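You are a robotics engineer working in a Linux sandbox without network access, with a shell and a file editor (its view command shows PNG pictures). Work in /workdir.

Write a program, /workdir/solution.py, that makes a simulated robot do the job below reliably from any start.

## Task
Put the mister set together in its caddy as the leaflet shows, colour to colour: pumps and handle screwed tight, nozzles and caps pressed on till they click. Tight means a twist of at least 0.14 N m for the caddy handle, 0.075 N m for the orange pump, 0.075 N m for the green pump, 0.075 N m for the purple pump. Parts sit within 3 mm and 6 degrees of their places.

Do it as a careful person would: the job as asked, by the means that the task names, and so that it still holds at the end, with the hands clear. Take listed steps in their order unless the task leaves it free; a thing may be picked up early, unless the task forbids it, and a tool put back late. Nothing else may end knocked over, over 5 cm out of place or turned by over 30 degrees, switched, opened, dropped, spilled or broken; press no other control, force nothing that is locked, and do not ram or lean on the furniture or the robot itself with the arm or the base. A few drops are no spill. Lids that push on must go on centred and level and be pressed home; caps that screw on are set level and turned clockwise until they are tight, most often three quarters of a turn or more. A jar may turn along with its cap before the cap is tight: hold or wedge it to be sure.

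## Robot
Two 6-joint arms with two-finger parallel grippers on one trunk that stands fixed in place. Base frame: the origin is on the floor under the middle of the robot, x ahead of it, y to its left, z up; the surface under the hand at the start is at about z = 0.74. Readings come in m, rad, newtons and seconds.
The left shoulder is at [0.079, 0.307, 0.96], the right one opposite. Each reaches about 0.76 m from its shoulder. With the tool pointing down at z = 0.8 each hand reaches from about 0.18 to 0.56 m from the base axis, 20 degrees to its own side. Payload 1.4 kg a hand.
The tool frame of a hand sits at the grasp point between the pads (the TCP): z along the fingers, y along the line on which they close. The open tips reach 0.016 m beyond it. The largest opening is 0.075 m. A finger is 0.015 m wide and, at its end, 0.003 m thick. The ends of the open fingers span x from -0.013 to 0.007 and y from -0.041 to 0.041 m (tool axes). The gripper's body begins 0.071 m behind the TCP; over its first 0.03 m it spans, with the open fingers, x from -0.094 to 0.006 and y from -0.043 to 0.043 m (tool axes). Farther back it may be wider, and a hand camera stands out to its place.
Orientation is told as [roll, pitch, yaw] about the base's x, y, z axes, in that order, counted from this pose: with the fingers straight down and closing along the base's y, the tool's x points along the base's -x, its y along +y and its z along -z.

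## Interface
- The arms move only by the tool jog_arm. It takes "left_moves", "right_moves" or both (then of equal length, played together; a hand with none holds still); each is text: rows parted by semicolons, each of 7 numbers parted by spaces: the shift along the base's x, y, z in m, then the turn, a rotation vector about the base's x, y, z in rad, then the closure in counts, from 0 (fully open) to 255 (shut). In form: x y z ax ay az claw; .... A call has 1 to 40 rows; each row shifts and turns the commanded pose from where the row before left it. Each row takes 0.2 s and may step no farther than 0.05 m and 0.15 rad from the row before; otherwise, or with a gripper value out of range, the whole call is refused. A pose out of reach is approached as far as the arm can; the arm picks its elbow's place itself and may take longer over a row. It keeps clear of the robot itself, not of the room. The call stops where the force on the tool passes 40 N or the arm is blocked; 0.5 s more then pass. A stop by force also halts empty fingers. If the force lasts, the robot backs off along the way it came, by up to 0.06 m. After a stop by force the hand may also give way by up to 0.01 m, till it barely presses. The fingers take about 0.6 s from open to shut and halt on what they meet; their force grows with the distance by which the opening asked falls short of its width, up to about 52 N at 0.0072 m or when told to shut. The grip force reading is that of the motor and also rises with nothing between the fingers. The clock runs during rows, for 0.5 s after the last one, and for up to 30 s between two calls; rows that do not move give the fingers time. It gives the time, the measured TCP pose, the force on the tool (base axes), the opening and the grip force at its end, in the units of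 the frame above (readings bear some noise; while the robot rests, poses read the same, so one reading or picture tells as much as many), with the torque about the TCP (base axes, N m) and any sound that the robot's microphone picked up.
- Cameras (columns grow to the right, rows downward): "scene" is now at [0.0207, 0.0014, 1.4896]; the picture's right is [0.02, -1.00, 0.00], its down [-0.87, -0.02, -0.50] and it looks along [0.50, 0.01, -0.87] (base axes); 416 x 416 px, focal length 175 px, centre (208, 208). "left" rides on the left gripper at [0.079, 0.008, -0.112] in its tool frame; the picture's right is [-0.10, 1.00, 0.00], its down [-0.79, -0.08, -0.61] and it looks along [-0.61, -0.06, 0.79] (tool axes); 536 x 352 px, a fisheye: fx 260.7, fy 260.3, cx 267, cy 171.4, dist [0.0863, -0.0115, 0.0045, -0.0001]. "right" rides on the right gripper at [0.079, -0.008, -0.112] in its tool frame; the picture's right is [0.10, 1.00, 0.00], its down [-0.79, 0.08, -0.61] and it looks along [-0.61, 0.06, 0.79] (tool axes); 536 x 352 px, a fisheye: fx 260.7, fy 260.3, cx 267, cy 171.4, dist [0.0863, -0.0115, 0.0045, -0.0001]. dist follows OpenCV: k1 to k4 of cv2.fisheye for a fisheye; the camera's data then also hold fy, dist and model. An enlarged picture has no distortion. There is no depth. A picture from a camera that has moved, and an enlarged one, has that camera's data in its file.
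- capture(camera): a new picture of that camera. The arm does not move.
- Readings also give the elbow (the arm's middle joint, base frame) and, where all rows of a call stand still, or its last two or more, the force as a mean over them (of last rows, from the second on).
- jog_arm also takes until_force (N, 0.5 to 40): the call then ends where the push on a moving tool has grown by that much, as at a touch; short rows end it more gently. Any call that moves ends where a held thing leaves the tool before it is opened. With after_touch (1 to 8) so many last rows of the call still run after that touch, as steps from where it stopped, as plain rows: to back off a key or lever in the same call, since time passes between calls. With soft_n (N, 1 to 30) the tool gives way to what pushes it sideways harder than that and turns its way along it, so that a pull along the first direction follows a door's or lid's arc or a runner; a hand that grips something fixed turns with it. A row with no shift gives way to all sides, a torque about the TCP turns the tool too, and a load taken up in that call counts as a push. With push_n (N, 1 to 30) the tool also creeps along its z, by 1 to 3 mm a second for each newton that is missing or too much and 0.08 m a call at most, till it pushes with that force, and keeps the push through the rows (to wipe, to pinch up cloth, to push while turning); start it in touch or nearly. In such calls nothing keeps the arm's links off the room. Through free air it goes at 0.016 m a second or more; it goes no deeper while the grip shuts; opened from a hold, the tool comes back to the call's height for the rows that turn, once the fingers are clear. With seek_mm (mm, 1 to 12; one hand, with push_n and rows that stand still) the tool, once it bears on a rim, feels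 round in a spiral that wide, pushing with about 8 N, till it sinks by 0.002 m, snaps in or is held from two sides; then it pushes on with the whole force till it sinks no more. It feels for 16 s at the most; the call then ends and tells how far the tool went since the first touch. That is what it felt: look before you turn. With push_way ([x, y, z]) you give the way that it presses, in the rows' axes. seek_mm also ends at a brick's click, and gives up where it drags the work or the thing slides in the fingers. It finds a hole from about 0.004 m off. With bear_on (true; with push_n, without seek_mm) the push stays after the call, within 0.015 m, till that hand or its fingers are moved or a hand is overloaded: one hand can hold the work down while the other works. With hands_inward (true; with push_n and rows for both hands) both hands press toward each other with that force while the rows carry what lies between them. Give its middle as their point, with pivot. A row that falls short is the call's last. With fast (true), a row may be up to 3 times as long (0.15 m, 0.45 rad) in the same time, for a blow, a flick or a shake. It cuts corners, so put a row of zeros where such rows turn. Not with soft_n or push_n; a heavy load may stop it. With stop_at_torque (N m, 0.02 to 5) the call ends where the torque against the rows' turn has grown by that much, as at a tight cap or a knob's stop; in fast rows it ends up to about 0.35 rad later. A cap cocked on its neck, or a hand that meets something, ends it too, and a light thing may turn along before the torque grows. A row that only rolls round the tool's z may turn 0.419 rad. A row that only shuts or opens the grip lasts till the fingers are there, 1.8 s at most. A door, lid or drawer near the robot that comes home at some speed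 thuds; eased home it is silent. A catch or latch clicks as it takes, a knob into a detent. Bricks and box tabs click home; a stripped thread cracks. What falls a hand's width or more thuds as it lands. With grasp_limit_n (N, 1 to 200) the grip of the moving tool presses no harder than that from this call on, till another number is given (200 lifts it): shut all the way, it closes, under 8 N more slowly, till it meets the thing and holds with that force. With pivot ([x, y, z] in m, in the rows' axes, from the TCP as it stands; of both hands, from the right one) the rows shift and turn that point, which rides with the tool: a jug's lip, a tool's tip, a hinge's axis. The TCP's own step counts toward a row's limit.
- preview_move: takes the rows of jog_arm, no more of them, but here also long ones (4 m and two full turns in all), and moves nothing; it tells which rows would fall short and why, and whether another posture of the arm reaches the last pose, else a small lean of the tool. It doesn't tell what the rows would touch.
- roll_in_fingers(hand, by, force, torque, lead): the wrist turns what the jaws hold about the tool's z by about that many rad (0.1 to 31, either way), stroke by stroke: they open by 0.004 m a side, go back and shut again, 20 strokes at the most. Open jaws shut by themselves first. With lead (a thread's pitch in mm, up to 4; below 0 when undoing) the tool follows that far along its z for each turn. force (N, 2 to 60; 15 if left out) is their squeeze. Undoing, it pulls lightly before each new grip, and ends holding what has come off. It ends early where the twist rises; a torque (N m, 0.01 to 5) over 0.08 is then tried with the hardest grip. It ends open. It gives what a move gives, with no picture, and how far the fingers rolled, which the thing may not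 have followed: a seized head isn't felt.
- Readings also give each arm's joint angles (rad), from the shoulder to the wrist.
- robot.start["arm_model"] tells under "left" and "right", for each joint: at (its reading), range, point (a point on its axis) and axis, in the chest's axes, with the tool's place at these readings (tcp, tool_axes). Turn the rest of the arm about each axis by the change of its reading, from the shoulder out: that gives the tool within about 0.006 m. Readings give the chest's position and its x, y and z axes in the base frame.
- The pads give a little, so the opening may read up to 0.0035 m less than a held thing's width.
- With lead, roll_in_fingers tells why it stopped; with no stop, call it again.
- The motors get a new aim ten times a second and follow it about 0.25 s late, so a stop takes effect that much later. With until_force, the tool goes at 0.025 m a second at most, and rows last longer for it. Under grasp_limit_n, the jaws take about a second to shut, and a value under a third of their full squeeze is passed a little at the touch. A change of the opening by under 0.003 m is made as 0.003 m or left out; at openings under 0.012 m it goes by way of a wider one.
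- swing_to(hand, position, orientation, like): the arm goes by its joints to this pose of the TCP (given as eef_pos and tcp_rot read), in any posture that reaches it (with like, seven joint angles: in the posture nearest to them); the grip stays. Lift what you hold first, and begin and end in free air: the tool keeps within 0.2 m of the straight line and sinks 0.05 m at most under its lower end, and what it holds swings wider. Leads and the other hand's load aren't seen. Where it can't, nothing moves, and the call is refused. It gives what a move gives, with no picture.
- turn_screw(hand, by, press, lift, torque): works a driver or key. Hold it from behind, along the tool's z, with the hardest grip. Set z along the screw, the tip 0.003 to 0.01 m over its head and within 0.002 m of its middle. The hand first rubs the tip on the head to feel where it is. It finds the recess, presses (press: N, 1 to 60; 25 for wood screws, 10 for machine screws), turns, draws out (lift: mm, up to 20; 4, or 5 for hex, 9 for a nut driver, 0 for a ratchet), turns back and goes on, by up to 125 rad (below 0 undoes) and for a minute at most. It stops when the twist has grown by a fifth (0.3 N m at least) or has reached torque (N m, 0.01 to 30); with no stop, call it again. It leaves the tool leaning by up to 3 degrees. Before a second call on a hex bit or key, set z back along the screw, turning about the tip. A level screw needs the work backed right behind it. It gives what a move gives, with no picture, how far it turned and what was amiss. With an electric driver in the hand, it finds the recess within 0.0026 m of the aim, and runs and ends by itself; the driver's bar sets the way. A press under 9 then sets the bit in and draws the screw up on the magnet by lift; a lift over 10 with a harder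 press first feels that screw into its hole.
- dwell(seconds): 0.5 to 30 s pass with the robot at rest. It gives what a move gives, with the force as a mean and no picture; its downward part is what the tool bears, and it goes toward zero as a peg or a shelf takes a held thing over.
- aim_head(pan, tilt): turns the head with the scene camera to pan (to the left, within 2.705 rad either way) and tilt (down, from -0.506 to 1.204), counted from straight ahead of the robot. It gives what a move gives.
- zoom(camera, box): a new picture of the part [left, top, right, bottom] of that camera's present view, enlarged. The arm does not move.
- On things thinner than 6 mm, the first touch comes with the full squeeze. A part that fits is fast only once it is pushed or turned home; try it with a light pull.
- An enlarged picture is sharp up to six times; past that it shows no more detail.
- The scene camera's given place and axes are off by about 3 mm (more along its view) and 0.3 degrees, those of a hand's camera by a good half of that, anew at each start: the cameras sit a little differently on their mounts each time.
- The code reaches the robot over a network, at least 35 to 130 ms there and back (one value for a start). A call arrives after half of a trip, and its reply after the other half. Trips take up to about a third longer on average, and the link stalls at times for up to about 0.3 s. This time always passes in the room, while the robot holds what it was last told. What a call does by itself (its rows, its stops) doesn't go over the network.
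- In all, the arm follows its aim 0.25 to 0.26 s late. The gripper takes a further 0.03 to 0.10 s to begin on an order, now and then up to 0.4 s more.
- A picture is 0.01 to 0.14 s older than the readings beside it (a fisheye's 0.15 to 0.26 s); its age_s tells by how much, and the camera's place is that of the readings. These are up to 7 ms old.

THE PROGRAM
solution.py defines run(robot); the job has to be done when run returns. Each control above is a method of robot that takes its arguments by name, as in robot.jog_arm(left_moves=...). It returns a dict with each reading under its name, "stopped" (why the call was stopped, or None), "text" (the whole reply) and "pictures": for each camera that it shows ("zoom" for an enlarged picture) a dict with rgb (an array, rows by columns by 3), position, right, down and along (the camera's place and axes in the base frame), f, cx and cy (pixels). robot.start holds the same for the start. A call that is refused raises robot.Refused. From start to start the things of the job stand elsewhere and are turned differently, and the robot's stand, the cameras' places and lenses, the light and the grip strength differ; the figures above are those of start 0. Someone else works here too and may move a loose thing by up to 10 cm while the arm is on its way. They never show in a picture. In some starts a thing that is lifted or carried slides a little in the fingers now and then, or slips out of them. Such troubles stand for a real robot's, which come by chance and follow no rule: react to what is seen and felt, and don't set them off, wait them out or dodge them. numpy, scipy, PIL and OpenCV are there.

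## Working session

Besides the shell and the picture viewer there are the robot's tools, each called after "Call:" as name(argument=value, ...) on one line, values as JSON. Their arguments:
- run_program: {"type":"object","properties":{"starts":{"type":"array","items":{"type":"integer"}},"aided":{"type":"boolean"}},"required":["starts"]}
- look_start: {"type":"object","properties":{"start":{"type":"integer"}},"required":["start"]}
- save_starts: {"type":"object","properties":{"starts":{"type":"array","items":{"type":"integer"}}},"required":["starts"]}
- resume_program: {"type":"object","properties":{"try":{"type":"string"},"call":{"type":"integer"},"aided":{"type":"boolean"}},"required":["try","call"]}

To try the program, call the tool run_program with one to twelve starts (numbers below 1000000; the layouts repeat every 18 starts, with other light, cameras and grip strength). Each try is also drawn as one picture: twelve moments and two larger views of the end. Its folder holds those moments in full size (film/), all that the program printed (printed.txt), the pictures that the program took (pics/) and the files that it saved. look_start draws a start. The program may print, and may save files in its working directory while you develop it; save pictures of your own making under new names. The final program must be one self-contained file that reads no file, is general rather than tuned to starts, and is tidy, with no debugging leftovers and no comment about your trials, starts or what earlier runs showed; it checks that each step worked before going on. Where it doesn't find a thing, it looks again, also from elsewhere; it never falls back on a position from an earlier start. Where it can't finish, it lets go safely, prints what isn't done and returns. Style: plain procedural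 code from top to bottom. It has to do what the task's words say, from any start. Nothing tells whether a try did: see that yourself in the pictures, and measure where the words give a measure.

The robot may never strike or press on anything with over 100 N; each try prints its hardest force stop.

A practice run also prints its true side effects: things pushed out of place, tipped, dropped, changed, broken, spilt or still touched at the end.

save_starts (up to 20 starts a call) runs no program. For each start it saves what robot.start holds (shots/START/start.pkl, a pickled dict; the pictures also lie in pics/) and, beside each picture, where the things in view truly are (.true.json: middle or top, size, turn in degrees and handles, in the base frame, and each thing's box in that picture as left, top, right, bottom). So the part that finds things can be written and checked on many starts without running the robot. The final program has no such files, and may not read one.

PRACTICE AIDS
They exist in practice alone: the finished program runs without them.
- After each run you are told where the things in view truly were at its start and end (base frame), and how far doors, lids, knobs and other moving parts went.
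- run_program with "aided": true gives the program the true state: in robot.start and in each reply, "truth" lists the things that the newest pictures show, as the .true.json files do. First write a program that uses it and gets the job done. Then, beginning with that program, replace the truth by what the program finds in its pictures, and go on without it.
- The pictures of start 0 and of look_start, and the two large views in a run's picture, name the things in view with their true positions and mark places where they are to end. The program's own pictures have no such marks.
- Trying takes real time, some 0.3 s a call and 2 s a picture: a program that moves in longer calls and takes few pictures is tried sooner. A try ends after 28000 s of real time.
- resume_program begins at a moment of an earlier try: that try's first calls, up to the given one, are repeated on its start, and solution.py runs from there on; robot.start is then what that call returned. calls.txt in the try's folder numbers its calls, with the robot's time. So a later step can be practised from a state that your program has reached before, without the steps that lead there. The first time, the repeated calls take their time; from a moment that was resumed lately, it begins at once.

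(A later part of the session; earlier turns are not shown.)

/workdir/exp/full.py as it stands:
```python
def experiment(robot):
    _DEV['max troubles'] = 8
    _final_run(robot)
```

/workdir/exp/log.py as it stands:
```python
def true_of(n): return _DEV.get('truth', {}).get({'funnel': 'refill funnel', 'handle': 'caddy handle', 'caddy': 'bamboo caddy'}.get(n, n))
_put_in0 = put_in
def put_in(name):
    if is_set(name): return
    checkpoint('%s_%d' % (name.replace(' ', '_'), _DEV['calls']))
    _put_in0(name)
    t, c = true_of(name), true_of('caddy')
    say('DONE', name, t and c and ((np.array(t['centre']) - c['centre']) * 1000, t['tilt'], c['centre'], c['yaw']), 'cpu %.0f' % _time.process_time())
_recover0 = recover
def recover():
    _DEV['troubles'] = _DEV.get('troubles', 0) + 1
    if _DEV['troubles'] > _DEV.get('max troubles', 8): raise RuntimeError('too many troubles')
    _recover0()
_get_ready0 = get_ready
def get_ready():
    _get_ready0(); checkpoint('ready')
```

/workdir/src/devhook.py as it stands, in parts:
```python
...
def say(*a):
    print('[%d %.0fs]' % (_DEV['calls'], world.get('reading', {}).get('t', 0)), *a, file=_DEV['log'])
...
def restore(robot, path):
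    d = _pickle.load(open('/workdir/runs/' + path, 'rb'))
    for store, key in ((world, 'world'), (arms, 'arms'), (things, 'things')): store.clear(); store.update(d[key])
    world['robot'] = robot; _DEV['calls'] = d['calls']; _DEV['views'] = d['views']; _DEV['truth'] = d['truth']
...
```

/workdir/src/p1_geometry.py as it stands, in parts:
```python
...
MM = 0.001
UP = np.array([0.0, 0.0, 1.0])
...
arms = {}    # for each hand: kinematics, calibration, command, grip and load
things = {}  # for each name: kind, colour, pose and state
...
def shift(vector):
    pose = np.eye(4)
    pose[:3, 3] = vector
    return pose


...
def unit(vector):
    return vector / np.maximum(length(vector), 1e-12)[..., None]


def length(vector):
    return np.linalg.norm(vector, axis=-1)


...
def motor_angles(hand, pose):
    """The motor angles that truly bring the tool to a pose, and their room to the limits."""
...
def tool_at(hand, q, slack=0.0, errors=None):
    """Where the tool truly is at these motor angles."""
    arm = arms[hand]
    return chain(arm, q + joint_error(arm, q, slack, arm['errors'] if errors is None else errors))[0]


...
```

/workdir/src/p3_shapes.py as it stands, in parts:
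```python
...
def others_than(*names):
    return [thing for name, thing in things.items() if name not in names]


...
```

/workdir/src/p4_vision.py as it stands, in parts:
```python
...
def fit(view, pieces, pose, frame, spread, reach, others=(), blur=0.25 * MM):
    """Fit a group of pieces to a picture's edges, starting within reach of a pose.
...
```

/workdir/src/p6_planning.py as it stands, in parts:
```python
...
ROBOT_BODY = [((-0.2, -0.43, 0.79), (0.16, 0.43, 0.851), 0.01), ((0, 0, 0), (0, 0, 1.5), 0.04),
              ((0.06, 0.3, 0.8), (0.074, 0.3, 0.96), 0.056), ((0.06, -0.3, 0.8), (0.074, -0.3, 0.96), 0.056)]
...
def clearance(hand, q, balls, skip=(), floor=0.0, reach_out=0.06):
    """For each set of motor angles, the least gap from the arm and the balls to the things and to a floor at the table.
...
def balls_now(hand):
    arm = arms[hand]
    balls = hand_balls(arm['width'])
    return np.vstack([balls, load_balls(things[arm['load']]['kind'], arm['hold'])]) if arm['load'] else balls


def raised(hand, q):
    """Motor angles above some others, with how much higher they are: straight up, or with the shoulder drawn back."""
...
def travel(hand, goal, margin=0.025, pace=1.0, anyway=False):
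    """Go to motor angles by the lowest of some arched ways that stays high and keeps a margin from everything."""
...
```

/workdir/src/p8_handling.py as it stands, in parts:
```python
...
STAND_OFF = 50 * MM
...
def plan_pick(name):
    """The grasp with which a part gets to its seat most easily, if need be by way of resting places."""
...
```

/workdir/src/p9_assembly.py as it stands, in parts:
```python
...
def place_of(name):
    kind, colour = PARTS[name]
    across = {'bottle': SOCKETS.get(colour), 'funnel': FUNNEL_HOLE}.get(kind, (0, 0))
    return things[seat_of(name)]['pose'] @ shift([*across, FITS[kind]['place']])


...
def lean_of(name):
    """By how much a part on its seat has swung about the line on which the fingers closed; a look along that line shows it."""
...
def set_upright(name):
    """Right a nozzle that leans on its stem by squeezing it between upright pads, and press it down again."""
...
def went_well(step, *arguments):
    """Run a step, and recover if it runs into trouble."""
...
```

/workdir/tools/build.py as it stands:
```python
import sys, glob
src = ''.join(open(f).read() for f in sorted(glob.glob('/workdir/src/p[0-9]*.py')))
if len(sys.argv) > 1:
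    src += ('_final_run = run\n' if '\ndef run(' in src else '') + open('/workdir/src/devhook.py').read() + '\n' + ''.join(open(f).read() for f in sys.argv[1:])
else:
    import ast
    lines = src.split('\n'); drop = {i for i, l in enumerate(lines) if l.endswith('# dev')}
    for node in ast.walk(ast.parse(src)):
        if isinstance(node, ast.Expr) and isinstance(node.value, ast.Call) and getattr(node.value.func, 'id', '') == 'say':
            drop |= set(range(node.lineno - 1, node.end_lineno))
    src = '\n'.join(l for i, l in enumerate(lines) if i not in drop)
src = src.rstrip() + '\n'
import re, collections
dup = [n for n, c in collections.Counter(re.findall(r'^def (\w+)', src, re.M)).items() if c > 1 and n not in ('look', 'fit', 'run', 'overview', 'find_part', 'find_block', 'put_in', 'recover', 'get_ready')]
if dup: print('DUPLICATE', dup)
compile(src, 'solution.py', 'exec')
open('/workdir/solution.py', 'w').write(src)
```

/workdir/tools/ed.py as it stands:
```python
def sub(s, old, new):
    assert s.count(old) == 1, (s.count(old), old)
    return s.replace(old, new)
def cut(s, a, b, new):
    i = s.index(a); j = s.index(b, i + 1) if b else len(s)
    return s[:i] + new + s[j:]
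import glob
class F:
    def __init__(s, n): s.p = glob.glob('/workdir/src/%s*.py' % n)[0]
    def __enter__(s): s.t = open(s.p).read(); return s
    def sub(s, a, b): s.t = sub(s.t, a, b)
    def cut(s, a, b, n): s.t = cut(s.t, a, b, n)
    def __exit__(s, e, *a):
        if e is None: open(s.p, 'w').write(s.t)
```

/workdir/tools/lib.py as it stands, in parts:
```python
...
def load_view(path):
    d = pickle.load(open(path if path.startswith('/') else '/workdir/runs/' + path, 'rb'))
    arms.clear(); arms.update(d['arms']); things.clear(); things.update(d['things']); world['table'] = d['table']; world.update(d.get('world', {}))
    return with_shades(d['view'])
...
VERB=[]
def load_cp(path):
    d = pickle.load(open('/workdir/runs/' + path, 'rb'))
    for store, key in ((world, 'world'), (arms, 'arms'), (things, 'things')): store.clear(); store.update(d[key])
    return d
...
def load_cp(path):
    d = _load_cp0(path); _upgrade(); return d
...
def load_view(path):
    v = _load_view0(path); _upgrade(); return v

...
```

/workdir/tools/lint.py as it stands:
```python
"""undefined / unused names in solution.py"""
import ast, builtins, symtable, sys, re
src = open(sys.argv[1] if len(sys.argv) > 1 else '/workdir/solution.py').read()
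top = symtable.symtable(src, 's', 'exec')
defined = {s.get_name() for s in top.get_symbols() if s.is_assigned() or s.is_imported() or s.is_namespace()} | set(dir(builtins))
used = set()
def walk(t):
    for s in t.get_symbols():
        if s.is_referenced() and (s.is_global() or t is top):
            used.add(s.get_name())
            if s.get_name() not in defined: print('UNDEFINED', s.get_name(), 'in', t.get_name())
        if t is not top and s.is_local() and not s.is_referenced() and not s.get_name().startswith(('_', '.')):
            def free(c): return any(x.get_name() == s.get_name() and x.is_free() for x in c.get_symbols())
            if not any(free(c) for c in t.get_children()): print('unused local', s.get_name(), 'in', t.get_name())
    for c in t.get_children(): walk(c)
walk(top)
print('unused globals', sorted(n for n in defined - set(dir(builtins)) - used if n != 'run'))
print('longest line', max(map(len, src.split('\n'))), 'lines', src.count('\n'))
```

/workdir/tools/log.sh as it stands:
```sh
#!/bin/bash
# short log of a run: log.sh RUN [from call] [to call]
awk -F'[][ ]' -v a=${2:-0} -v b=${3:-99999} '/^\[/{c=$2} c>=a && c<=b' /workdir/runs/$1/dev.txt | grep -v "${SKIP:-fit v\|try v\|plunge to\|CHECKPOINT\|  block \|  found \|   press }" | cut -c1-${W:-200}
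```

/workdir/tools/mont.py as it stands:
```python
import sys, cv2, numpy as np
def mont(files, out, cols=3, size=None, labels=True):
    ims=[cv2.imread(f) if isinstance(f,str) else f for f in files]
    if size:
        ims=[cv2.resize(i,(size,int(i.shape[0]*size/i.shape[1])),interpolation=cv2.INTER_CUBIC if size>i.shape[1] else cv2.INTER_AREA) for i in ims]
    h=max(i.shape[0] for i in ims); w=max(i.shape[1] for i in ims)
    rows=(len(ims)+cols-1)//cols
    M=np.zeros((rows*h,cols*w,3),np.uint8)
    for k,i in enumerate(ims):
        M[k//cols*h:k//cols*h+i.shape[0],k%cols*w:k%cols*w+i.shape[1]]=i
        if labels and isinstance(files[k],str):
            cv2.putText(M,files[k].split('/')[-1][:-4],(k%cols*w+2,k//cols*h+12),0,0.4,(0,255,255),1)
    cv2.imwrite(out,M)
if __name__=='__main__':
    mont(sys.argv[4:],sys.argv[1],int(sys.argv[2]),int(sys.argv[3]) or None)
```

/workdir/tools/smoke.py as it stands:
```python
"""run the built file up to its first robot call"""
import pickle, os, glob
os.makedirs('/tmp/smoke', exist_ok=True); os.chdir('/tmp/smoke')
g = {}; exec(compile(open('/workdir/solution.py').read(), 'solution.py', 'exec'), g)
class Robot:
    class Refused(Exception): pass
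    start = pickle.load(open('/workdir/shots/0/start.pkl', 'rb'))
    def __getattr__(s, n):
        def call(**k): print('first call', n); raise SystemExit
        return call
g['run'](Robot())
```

```bash
cd /workdir && cat > tmp/t1.py <<'E'
import sys; sys.path.insert(0,'tools')
from lib import *
VERB.append(1)
for cp,name in (('053_start184/cp_purple_bottle_133.pkl','purple bottle'),('050_start148/cp_purple_bottle_119.pkl','purple bottle')):
    load_cp(cp)
    plan=plan_pick(name); hand=plan['hand']
    arms[hand]['width']=.075
    goal=motor_angles(hand, plan['tool'] @ shift(-UP * STAND_OFF))[0]
    start,balls=arms[hand]['q'],balls_now(hand)
    print(start,goal,tool_at(hand,start)[:3,3],tool_at(hand,goal)[:3,3])
    ends = clearance(hand, [start, goal], balls); print(ends)
    for first, last in sorted(itertools.product(raised(hand, start), raised(hand, goal)), key=lambda pair: pair[0][0] + pair[1][0])[::5]:
        corners = [start, first[1], last[1], goal]
        path = np.vstack([np.linspace(a, b, int(np.abs(b - a).max() / 0.05) + 2) for a, b in zip(corners, corners[1:])])
        c=clearance(hand,path,balls); k=np.argmin(c)
        who=[n for n in things if clearance(hand,path[k],balls,[n])[0]>c[k]+1e-4]
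        print('%.2f %.2f'%(first[0],last[0]),'%.1f'%(c[k]*1000),k,len(path),who,path[k],tool_at(hand,path[k])[:3,3])
print(ROBOT_BODY)
E
OMP_NUM_THREADS=1 python3 tmp/t1.py; ls runs/053_start188 | grep green_pump
```

```text
 plan purple bottle left lean -50 span 36 roll 0.00 open 56 grasp 2.1 total 5.5
[-1.41 -0.01  1.61  1.42  1.57 -0.01] [ 0.28  0.67  1.79 -0.18  1.29 -0.21] [0.1  0.54 1.03] [0.56 0.12 0.82]
[0.06 0.02]
0.00 0.00 -16.5 34 39 ['handle'] [ 0.18  0.63  1.78 -0.08  1.31 -0.2 ] [0.57 0.17 0.83]
0.00 0.07 7.1 39 42 ['handle'] [ 0.28  0.58  1.79 -0.09  1.29 -0.21] [0.56 0.12 0.86]
0.07 0.03 -17.5 37 43 ['handle'] [ 0.18  0.55  1.78 -0.    1.31 -0.2 ] [0.56 0.17 0.87]
0.07 0.07 7.1 42 45 ['handle'] [ 0.28  0.58  1.79 -0.09  1.29 -0.21] [0.56 0.12 0.86]
0.00 0.18 7.1 45 48 ['handle'] [ 0.28  0.58  1.79 -0.09  1.29 -0.21] [0.56 0.12 0.86]
0.18 0.03 -14.6 43 49 ['handle'] [ 0.18  0.53  1.78 -0.    1.31 -0.2 ] [0.57 0.17 0.87]
0.18 0.07 7.1 48 51 ['handle'] [ 0.28  0.58  1.79 -0.09  1.29 -0.21] [0.56 0.12 0.86]
0.26 0.03 -10.8 47 53 ['handle'] [ 0.18  0.52  1.78 -0.    1.31 -0.2 ] [0.57 0.17 0.88]
0.26 0.07 7.1 52 55 ['handle'] [ 0.28  0.58  1.79 -0.09  1.29 -0.21] [0.56 0.12 0.86]
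0.18 0.26 7.1 58 61 ['handle'] [ 0.28  0.58  1.79 -0.08  1.29 -0.21] [0.56 0.12 0.86]
 plan purple bottle left lean -50 span 36 roll 0.00 open 56 grasp 2.1 total 5.5
[-1.4  -0.    1.6   1.43  1.57 -0.01] [ 0.28  0.67  1.79 -0.18  1.3  -0.2 ] [0.1  0.55 1.03] [0.56 0.12 0.82]
[0.06 0.02]
0.00 0.00 -17.0 34 39 ['handle'] [ 0.19  0.63  1.78 -0.09  1.31 -0.19] [0.57 0.17 0.83]
0.00 0.07 7.0 39 42 ['handle'] [ 0.28  0.58  1.79 -0.09  1.3  -0.2 ] [0.56 0.12 0.86]
0.07 0.03 -16.0 37 43 ['handle'] [ 0.19  0.54  1.78 -0.01  1.31 -0.19] [0.56 0.17 0.87]
0.07 0.07 7.0 42 45 ['handle'] [ 0.28  0.58  1.79 -0.09  1.3  -0.2 ] [0.56 0.12 0.86]
0.00 0.18 7.0 45 48 ['handle'] [ 0.28  0.58  1.79 -0.09  1.3  -0.2 ] [0.56 0.12 0.86]
0.18 0.03 -13.8 43 49 ['handle'] [ 0.19  0.53  1.78 -0.01  1.31 -0.19] [0.57 0.17 0.87]
0.18 0.07 7.0 48 51 ['handle'] [ 0.28  0.58  1.79 -0.09  1.3  -0.2 ] [0.56 0.12 0.86]
0.26 0.03 -10.5 47 53 ['handle'] [ 0.19  0.52  1.78 -0.01  1.31 -0.19] [0.57 0.17 0.88]
0.26 0.07 7.0 52 55 ['handle'] [ 0.28  0.58  1.79 -0.09  1.3  -0.2 ] [0.56 0.12 0.86]
0.18 0.26 7.0 58 61 ['handle'] [ 0.28  0.58  1.79 -0.09  1.3  -0.2 ] [0.56 0.12 0.86]
[((-0.2, -0.43, 0.79), (0.16, 0.43, 0.851), 0.01), ((0, 0, 0), (0, 0, 1.5), 0.04), ((0.06, 0.3, 0.8), (0.074, 0.3, 0.96), 0.056), ((0.06, -0.3, 0.8), (0.074, -0.3, 0.96), 0.056)]
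cp_green_pump_218.pkl
cp_green_pump_527.pkl
```

```bash
cd /workdir && cat > tmp/edit2.py <<'E'
import sys; sys.path.insert(0,'tools')
from ed import F
with F('p6') as f:
    f.cut('def raised(hand, q):','    low, high = np.minimum(limits','''def raised(hand, q):
    """Motor angles above some others, with how far off they are: straight up, back along the fingers, or with the shoulder drawn back."""
    limits, tool = arms[hand]['range'], tool_at(hand, q)
    moves = np.array([0.05 * UP, 0.1 * UP, 0.13 * unit(UP - 2 * tool[:3, 2]), -0.14 * tool[:3, 2]])
    straight, room = motor_angles(hand, np.array([shift(move) @ tool for move in moves]))
    options = [(length(move), above) for move, above, spare in zip(moves, straight, room) if spare > 0.03 and np.abs(above - q).max() < 0.7]
''')
E
python3 tmp/edit2.py; sed -n 64,78p src/p6_planning.py; cat > tmp/t2.py <<'E'
import sys; sys.path.insert(0,'tools')
from lib import *
import lib
VERB.append(1)
lib.follow=lambda hand,path,pace: print('ok',np.round(path,2))
for cp,name in (('053_start184/cp_purple_bottle_133.pkl','purple bottle'),('050_start148/cp_purple_bottle_119.pkl','purple bottle')):
    load_cp(cp)
    plan=plan_pick(name); hand=plan['hand']
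    arms[hand]['width']=.075
    goal=motor_angles(hand, plan['tool'] @ shift(-UP * STAND_OFF))[0]
    try: travel(hand,goal)
    except Trouble as t: print(t)
E
OMP_NUM_THREADS=1 python3 tmp/t2.py
```

```text
def raised(hand, q):
    """Motor angles above some others, with how far off they are: straight up, back along the fingers, or with the shoulder drawn back."""
    limits, tool = arms[hand]['range'], tool_at(hand, q)
    moves = np.array([0.05 * UP, 0.1 * UP, 0.13 * unit(UP - 2 * tool[:3, 2]), -0.14 * tool[:3, 2]])
    straight, room = motor_angles(hand, np.array([shift(move) @ tool for move in moves]))
    options = [(length(move), above) for move, above, spare in zip(moves, straight, room) if spare > 0.03 and np.abs(above - q).max() < 0.7]
    low, high = np.minimum(limits[:, 0] + 0.05, q), np.maximum(limits[:, 1] - 0.05, q)
    return options + [(0.4 * angle, np.clip(q + angle * np.array([0, -1, 0, 1, 0, 0]), low, high))
                      for angle in (0, 0.08, 0.18, 0.3, 0.45, 0.65)]


def travel(hand, goal, margin=0.025, pace=1.0, anyway=False):
    """Go to motor angles by the lowest of some arched ways that stays high and keeps a margin from everything."""
 plan purple bottle left lean -50 span 36 roll 0.00 open 56 grasp 2.1 total 5.5
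no clear way for the left arm
 plan purple bottle left lean -50 span 36 roll 0.00 open 56 grasp 2.1 total 5.5
no clear way for the left arm
```

```bash
cd /workdir && SKIP="try v\|CHECKPOINT\|  block \|  found " W=200 tools/log.sh 053_start181 305 323 | tail -32
```

```text
[307 552s]    stroke grip 45 push 24: turned 106 twist 0.247 None at [ -2.81   4.99 -10.07] F [-2.0, -1.6, 23.6]
[314 570s]    stroke grip 45 push 24: turned 106 twist 0.249 None at [ -3.63   6.81 -12.14] F [-3.5, 0.6, 24.1]
[318 578s]   fit v56 l bottle 0.94 n52 [ 0.3 -1.4 -0.5] [-0.2  0.1  0. ]
[318 578s]   fit v56 l pump 0.92 n61 [ 0.1  0.  -0.6] [0.2 0.5 0. ]
[318 578s]   fit v56 l pump 0.92 n62 [ 0.1  0.  -1.6] [0.2 0.6 0. ]
[318 578s]   inspect purple pump off [ 0.07  0.01 -0.55] tilt 0.6 share 0.92
[320 581s]    width 20.8
[321 582s]    width 20.8
[321 582s] TROUBLE the fingers have missed the purple pump ['attempt', 'put_in', 'put_in', 'screw', 'screw_pump', 'stroke_once']
```

```bash
cd /workdir && cp src_bak_053/p6_planning.py src/p6_planning.py && cat > exp/e55.py <<'E'
def tell(name, what):
    t = true_of(name); say('TRUTH', what, t and (t['centre'], t['tilt']))
def experiment(robot):
    restore(robot, '053_start187/cp_purple_cap_824.pkl')
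    name = 'purple nozzle'
    things[name]['pinch'] = np.array([0.62, 0.78, 0.04])
    set_upright(name); tell(name, 'after')
    things['green nozzle']['pinch'] = np.array([0.62, 0.78, 0.04])
    set_upright('green nozzle'); tell('green nozzle', 'after')
    things['orange nozzle']['pinch'] = np.array([-0.62, 0.78, 0.04])
    set_upright('orange nozzle'); tell('orange nozzle', 'after')
    robot.aim_head(pan=2.0, tilt=0.0)
E
python3 tools/build.py exp/log.py exp/e55.py && python3 tools/lint.py | grep -v "unused local"
```

```text
unused globals ['_final_run']
longest line 235 lines 2612
```

Call:
resume_program(try="053_start187", call=824, aided=true)

```text
start 187: the program ran to its end; ended at 1518 s after 33 calls; force stops 0; side effects: none; picture: runs/055_start187/film.png
truly, at the start (base frame, m): bamboo caddy middle [0.538, 0.056, 0.76], turned 10.0 degrees; orange bottle middle [0.369, 0.199, 0.782], turned 41.0 degrees; green bottle middle [0.357, 0.322, 0.782], turned -158.0 degrees; purple bottle middle [0.565, 0.208, 0.782], turned -130.0 degrees; refill funnel middle [0.551, -0.204, 0.813], turned 180.0 degrees; caddy handle middle [0.575, 0.426, 0.812], turned 175.0 degrees; orange pump middle [0.644, -0.141, 0.753], turned -58.0 degrees; orange nozzle middle [0.429, -0.284, 0.747], turned 121.0 degrees; orange cap middle [0.475, 0.487, 0.754], turned -143.0 degrees; green pump middle [0.44, -0.242, 0.752], turned -39.0 degrees; green nozzle middle [0.461, -0.159, 0.747], turned -68.0 degrees; green cap middle [0.383, 0.043, 0.754], turned -8.0 degrees; purple pump middle [0.383, -0.224, 0.753], turned 89.0 degrees; purple nozzle middle [0.38, -0.096, 0.747], turned 100.0 degrees; purple cap middle [0.553, 0.369, 0.754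], turned -132.0 degrees; soap box middle [0.465, 0.585, 0.748], turned -84.0 degrees
truly, at the end (base frame, m): bamboo caddy middle [0.537, 0.056, 0.76], turned 9.0 degrees; orange bottle middle [0.505, 0.011, 0.791], turned 42.0 degrees; refill funnel middle [0.582, 0.025, 0.77], turned -162.0 degrees; caddy handle middle [0.575, 0.426, 0.812], turned 175.0 degrees; orange pump middle [0.505, 0.011, 0.81], turned -122.0 degrees; orange nozzle middle [0.505, 0.011, 0.852], turned 159.0 degrees; orange cap middle [0.475, 0.487, 0.754], turned -143.0 degrees; purple cap middle [0.553, 0.369, 0.754], turned -132.0 degrees; pump holder middle [0.55, -0.178, 0.775], turned -91.0 degrees; mister leaflet middle [0.81, -0.002, 0.873], turned -86.0 degrees
```

```bash
cd /workdir; SKIP="try v\|CHECKPOINT" W=200 tools/log.sh 055_start187
```

```text
[828 1452s]   fit v139 r bottle+pump 0.94 n143 [0.4 0.5 0.4] [-0.1  0.2 -0. ]
[828 1452s]   fit v139 r nozzle 0.93 n59 [-0.  -0.2  1.6] [3.8 8.2 0. ]
[828 1452s]   lean purple nozzle 8.2 share 0.93 along 1.00
[828 1452s]  plan purple nozzle left lean -40 span 14 roll 0.00 open 34 grasp 4.0 total 6.1
[833 1468s]   fit v140 l bottle+pump 0.94 n152 [ 0.5 -0.1  0.5] [-0.2  0.5 -0. ]
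[833 1468s]   fit v140 l nozzle 0.86 n69 [-0.1  0.1  1.7] [ 3.5  3.7 -0. ]
[833 1468s]   inspect purple nozzle off [-0.05  0.1   1.66] tilt 5.3 share 0.86
[834 1469s]    reach miss [ 0.13 -0.47  0.1 ]
[835 1471s]    reach miss [-0.32 -1.11 -0.08]
[847 1496s]   fit v141 r bottle+pump 0.96 n142 [0.1 0.7 0.3] [-0.1  0.1 -0. ]
[847 1496s]   fit v141 r nozzle 0.93 n59 [-0.1 -0.2  1.6] [-3.5  7.2 -0. ]
[847 1496s]   lean purple nozzle 1.9 share 0.93 along 1.00
[847 1496s] TRUTH after ([0.57, 0.101, 0.854], 6)
[851 1501s]   fit v142 r bottle+pump 0.95 n146 [ 0.9 -0.5  0.5] [-0.3  0.2 -0. ]
[851 1501s]   fit v142 r nozzle 0.81 n59 [-0.1  0.1  0.4] [-2.   3.1  0. ]
[851 1501s]   lean green nozzle 1.4 share 0.81 along 0.97
[851 1501s] TRUTH after ([0.492, 0.089, 0.852], 0)
[856 1515s]   fit v143 l bottle+pump 0.93 n142 [1.3 0.4 0.5] [ 0.3  0.2 -0. ]
[856 1515s]   fit v143 l nozzle 0.69 n60 [-0.3  0.4 -0.3] [ 3.7  3.5 -0. ]
[856 1515s]   lean orange nozzle -1.4 share 0.69 along -1.00
[856 1515s] TRUTH after ([0.505, 0.011, 0.852], 0)
[857 1515s] END cpu 3
```

```bash
cd /workdir && cat > exp/e56.py <<'E'
def tell(name, what):
    t = true_of(name); say('TRUTH', what, t and (t['centre'], t['tilt']))
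def experiment(robot):
    restore(robot, '053_start187/cp_purple_nozzle_790.pkl')
    name = 'purple nozzle'
    things[name]['pinch'] = np.array([0.62, 0.78, 0.04])
    global seen_on_seat
    seen0 = seen_on_seat
    def seen_on_seat(hand, name):
        out = seen0(hand, name); tell(name, 'seen'); return out
    lean_of(name); tell(name, 'before')
    things[name]['pose'] = place_of(name) @ shift(UP * 7 * MM)
    went_well(put_in, name); tell(name, 'after')
    robot.aim_head(pan=2.0, tilt=0.0)
E
python3 tools/build.py exp/log.py exp/e56.py && python3 tools/lint.py | grep -v "unused local"
```

```text
unused globals ['_final_run']
longest line 235 lines 2614
```

Call:
resume_program(try="053_start187", call=790, aided=true)

```text
start 187: the program ran to its end; ended at 1475 s after 44 calls; force stops 0; side effects: none; picture: runs/056_start187/film.png
truly, at the start (base frame, m): bamboo caddy middle [0.538, 0.056, 0.76], turned 10.0 degrees; orange bottle middle [0.369, 0.199, 0.782], turned 41.0 degrees; green bottle middle [0.357, 0.322, 0.782], turned -158.0 degrees; purple bottle middle [0.565, 0.208, 0.782], turned -130.0 degrees; refill funnel middle [0.551, -0.204, 0.813], turned 180.0 degrees; caddy handle middle [0.575, 0.426, 0.812], turned 175.0 degrees; orange pump middle [0.644, -0.141, 0.753], turned -58.0 degrees; orange nozzle middle [0.429, -0.284, 0.747], turned 121.0 degrees; orange cap middle [0.475, 0.487, 0.754], turned -143.0 degrees; green pump middle [0.44, -0.242, 0.752], turned -39.0 degrees; green nozzle middle [0.461, -0.159, 0.747], turned -68.0 degrees; green cap middle [0.383, 0.043, 0.754], turned -8.0 degrees; purple pump middle [0.383, -0.224, 0.753], turned 89.0 degrees; purple nozzle middle [0.38, -0.096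, 0.747], turned 100.0 degrees; purple cap middle [0.553, 0.369, 0.754], turned -132.0 degrees; soap box middle [0.465, 0.585, 0.748], turned -84.0 degrees
truly, at the end (base frame, m): bamboo caddy middle [0.537, 0.056, 0.76], turned 9.0 degrees; orange bottle middle [0.505, 0.011, 0.791], turned 42.0 degrees; green bottle middle [0.492, 0.089, 0.791], turned -170.0 degrees; refill funnel middle [0.582, 0.025, 0.77], turned -162.0 degrees; caddy handle middle [0.575, 0.426, 0.812], turned 175.0 degrees; orange pump middle [0.505, 0.011, 0.81], turned -122.0 degrees; orange cap middle [0.475, 0.487, 0.754], turned -143.0 degrees; green pump middle [0.492, 0.089, 0.81], turned -157.0 degrees; green nozzle middle [0.492, 0.089, 0.852], turned -47.0 degrees; green cap middle [0.383, 0.043, 0.754], turned -8.0 degrees; purple pump middle [0.57, 0.102, 0.81], turned -148.0 degrees; purple nozzle middle [0.57, 0.101, 0.856], turned 128.0 degrees; purple cap middle [0.553, 0.369, 0.754], turned -132.0 degrees
Trouble: the purple nozzle has not gone home
```

```bash
cd /workdir && SKIP="try v\|CHECKPOINT" W=200 tools/log.sh 056_start187
```

```text
[795 1423s]   fit v134 r bottle+pump 0.97 n139 [-0.7  0.   0.8] [-0.1  0.1 -0. ]
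[795 1423s]   fit v134 r nozzle 0.49 n58 [-0.2  0.8 -2.4] [13.8 -5.6  0. ]
[795 1423s]   lean purple nozzle 6.8 share 0.49 along 1.00
[795 1423s] TRUTH before ([0.568, 0.102, 0.86], 11)
[795 1423s]  plan purple nozzle left lean -40 span 14 roll 0.00 open 34 grasp 4.2 total 6.3
[800 1438s]   fit v135 l bottle+pump 0.95 n149 [-0.  -0.3  0.7] [-0.2  0.4 -0. ]
[800 1438s]   fit v135 l nozzle 0.78 n65 [ 0.2 -0.3  0.6] [ 4.1  3.9 -0. ]
[800 1438s]   inspect purple nozzle off [ 0.15 -0.32  7.61] tilt 5.7 share 0.78
[801 1440s]    reach miss [ 0.39 -0.43  1.37]
[802 1441s]    reach miss [ 0.75 -0.48 -0.48]
[805 1445s]   fit v136 l nozzle 1.00 n27 [-0.2  0.  -0.3] [-0.1 -2.3  0. ]
[805 1445s]   fit v136 l bottle+pump 0.95 n206 [2.  0.1 0.6] [-0.3  1.6 -0. ]
[805 1445s]    seen height 7.5 beyond -0.1 across -0.1 dep 20
[805 1445s] TRUTH seen ([0.569, 0.101, 0.86], 7)
[806 1446s]    press 3 [-3.3, 1.7, 3.1] height 5.4
[807 1448s]    press 6 [2.1, -2.1, 7.2] height 4.0
[808 1449s]    press 9 [1.2, -1.6, 9.2] height 2.4
[809 1449s]   fit v137 l nozzle 1.00 n28 [-0.1 -0.   0. ] [-0.1 -1.9 -0. ]
[809 1449s]   fit v137 l bottle+pump 0.95 n191 [ 3.2  1.6 -3. ] [-0.4  1.2 -0. ]
[809 1449s]    seen height 6.3 beyond -2.9 across -0.1 dep 20
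[809 1449s] TRUTH seen ([0.569, 0.101, 0.859], 7)
[810 1450s]    press 12 [-1.5, 1.8, 10.6] height 0.7
[811 1451s]    press 15 [1.8, -1.4, 15.5] height -1.3
[812 1452s]    press 18 [2.1, -0.5, 17.8] height -3.4
[813 1454s]    press 21 [-0.7, 0.1, 19.7] height -6.1
[814 1455s]    press 24 [0.8, -0.1, 22.4] height -8.0
[815 1456s]    press 27 [2.5, -0.6, 24.9] height -9.3
[821 1462s]   fit v138 l bottle+pump 0.96 n141 [-1.  -0.3  1.2] [-0.1  0.3 -0. ]
[821 1462s]   fit v138 l nozzle 0.97 n67 [-0.1 -0.   3.8] [-0.7  1.2 -0. ]
[821 1462s]   fit v138 l nozzle 0.99 n67 [ 0.1  0.1 -3.6] [-0.8  1.2 -0. ]
[821 1462s]   inspect purple nozzle off [0.15 0.06 3.91] tilt 1.8 share 0.99
[821 1462s] TROUBLE the purple nozzle has not gone home ['attempt', 'put_in', 'put_in', 'press_again', 'leave_on_seat']
[833 1471s]   fit v139 s caddy 1.00 n99 [1.6 0.7 0. ] [-0.  -0.   0.1]
[833 1471s]   block caddy 1.00
[833 1471s]   fit v139 s rack 0.95 n121 [0. 0. 0.] [0. 0. 0.]
[833 1471s]   block rack 0.95
[833 1471s]   fit v139 s leaflet 0.91 n98 [-0.   0.1  0. ] [-0. -0. -0.]
[833 1471s]   block leaflet 0.91
[833 1471s]   fit v139 s cap 1.00 n28 [-0.2 -0.1 -0.1] [0. 0. 0.]
[833 1471s]   fit v139 s cap 0.96 n28 [-0.1 -0.2 -0.1] [-0.  0.  0.]
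[833 1471s]   fit v139 s cap 1.00 n29 [-0.  -0.1 -0.1] [-0.  0.  0.]
[833 1471s]   fit v139 s handle 0.98 n48 [ 0.2 -0.2 -0.1] [0. 0. 0.]
[833 1471s] TRUTH after ([0.57, 0.101, 0.856], 6)
[834 1471s] END cpu 2
```

```bash
cd /workdir && cat > tmp/n3.py <<'E'
import re,glob
out=[]
for run in sorted(glob.glob('runs/04[4-9]_*')+glob.glob('runs/05[0-3]_*')):
    cur=None
    try: L=open(run+'/dev.txt').read().split('\n')
    except: continue
    for l in L:
        m=re.search(r'attempt (\w+ \w+) (\d+)',l)
        if m or re.search(r' plan ',l):
            if cur and cur['ev']: out.append(cur)
            nm=m.group(1) if m else re.search(r'plan (\w+ \w+)',l).group(1)
            cur=dict(run=run[5:],name=nm,n=m.group(2) if m else 'R',ev=[]) if 'nozzle' in nm else None
        elif cur:
            m=re.search(r'seen height (\S+) beyond (\S+) across (\S+) dep (\d+)',l)
            if m: cur['ev'].append('%s'%m.group(1)+('(b%s a%s d%s)'%m.groups()[1:] if not cur['ev'] else ''))
            m=re.search(r'   press (\d+)',l)
            if m and (int(m.group(1))>=9):
                if cur['ev'] and cur['ev'][-1].startswith('P') : cur['ev'].pop()
                cur['ev'].append('P'+m.group(1))
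            if 'snap' in l: cur['ev'].append('S')
            if 'TROUBLE' in l and cur['ev']: cur['ev'].append('T:'+l.split('TROUBLE')[1].split('[')[0][-22:]); out.append(cur); cur=None; continue
            m=re.search(r'DONE .*\]\), (\d+),',l)
            if m and cur['ev']: cur['ev'].append('tilt'+m.group(1)); out.append(cur); cur=None
import pickle; pickle.dump(out,open('tmp/n3.pkl','wb'))
good=[o for o in out if o['ev'][-1].startswith('tilt') and sum(e[0] in '-0123456789' for e in o['ev'])<=2]
print(len(out),len(good))
import numpy as np
d=[]
for o in good:
    h=[float(e.split('(')[0]) for e in o['ev'] if e[0] in '-0123456789']
    if len(h)==2: d.append((h[0],h[0]-h[1]))
d=np.array(d); print(np.percentile(d,[0,2,10,25,50,75,90,98,100],axis=0).round(1).T)
for o in out:
    if o not in good: print(o['run'][:3]+o['run'][9:],o['name'][0],o['n'],' '.join(o['ev']))
E
python3 tmp/n3.py | cut -c1-170 | awk 'NR<=3 || /P/' 
```

```text
172 140
[[ 6.3  6.5  6.9  7.1  7.4  7.6  7.8  8.1  8.3]
 [ 0.8  1.1  1.4  1.7  2.   2.3  2.5  3.  13.8]]
04487 p 0 7.0(b-1.5 a-0.0 d11) 7.0 7.2 P21 S tilt1
04487 g 0 6.6(b-1.7 a-0.0 d27) 6.6 6.6 P12 S P15 tilt0
04488 p 2 7.2(b-1.0 a1.2 d18) 6.9 8.1 P27 T:le is not on its seat 
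049135 g 0 P9
050146 g 0 5.5(b-2.6 a-0.4 d48) P9 5.4 5.3 7.7 7.4 P9 5.7 P15 S P18 tilt1
050149 p 0 7.4(b-0.4 a-0.2 d17) P9 7.4 7.3 8.4 8.1 P9 5.9 P15 S P18 tilt0
050151 g 0 8.1(b1.3 a2.2 d21) P9 8.2 8.1 12.0
050151 g 1 8.0(b1.0 a-2.1 d21) P9 8.0 8.0 15.0
050151 g 2 7.9(b0.7 a2.0 d22) P9 7.9 7.9 17.2
050151 g 3 8.0(b0.9 a-2.0 d21) P9 8.8 8.8 16.0
053182 g 0 5.8(b-2.2 a-1.2 d48) P9 5.7 5.8 17.5
053186 o 0 7.9(b0.5 a2.1 d39) P9 7.9 7.8 7.9 7.9 P9 5.7 P15 S P18 tilt0
053187 p 0 6.7(b-1.6 a0.4 d26) P9 6.3 6.3 T: nozzle does not show 
053188 g 0 6.7(b-1.5 a0.0 d30) P9 6.8 6.7 14.5
```

```bash
cd /workdir && cat > tmp/edit3.py <<'E'
import sys; sys.path.insert(0,'tools')
from ed import F
with F('p9') as f:
    f.sub('''    pose, share, _ = fit(view, pieces, place, place, [5 * MM] * 3 + [0.03] * 3, 11 * MM, others_than(*seat), 0)
''','''    pose, share, _ = max((fit(view, pieces, start, start, [5 * MM] * 3 + [0.03] * 3, 11 * MM, others_than(*seat), 0)
                          for start in (place, shift(UP * lifted) @ place)[:1 + (lifted > 0)]), key=lambda result: result[1])
''')
    f.sub("def seen_on_seat(hand, name):","def seen_on_seat(hand, name, lifted=0.0):")
    f.sub("    if seen_on_seat(hand, name)[0][2] > height + 3 * MM:","    if seen_on_seat(hand, name, 12 * MM)[0][2] > height + 3 * MM:")
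E
python3 tmp/edit3.py; cat > tmp/n4.py <<'E'
import sys,re; sys.path.insert(0,'tools')
from lib import *
import lib
VERB.append(1)
view=load_view('/workdir/runs/053_start187/v/116.pkl')
lib.look_at_seat=lambda h,n: view
seen_on_seat('left','purple nozzle',.012)
E
OMP_NUM_THREADS=1 python3 tmp/n4.py; python3 tools/mont.py tmp/m.jpg 4 420 runs/053_start187/v/11{3,4,5,6}.jpg
```

```text
   seen height 8.3 beyond 1.4 across -0.1 dep 27
```

View /workdir/tmp/m.jpg

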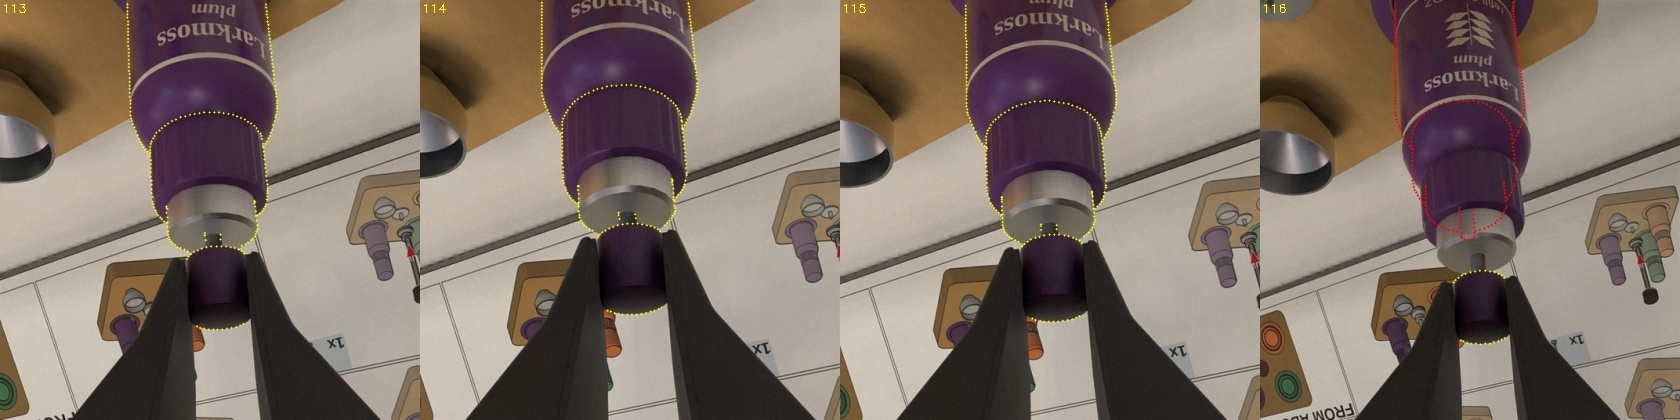

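```bash
cd /workdir && python3 tools/build.py exp/log.py exp/full.py && python3 tools/lint.py | grep -v "unused local"; OMP_NUM_THREADS=1 python3 tools/smoke.py | tail -3; cp -r src src_bak_057
```

```text
unused globals ['restore']
longest line 235 lines 2604
first call jog_arm
```

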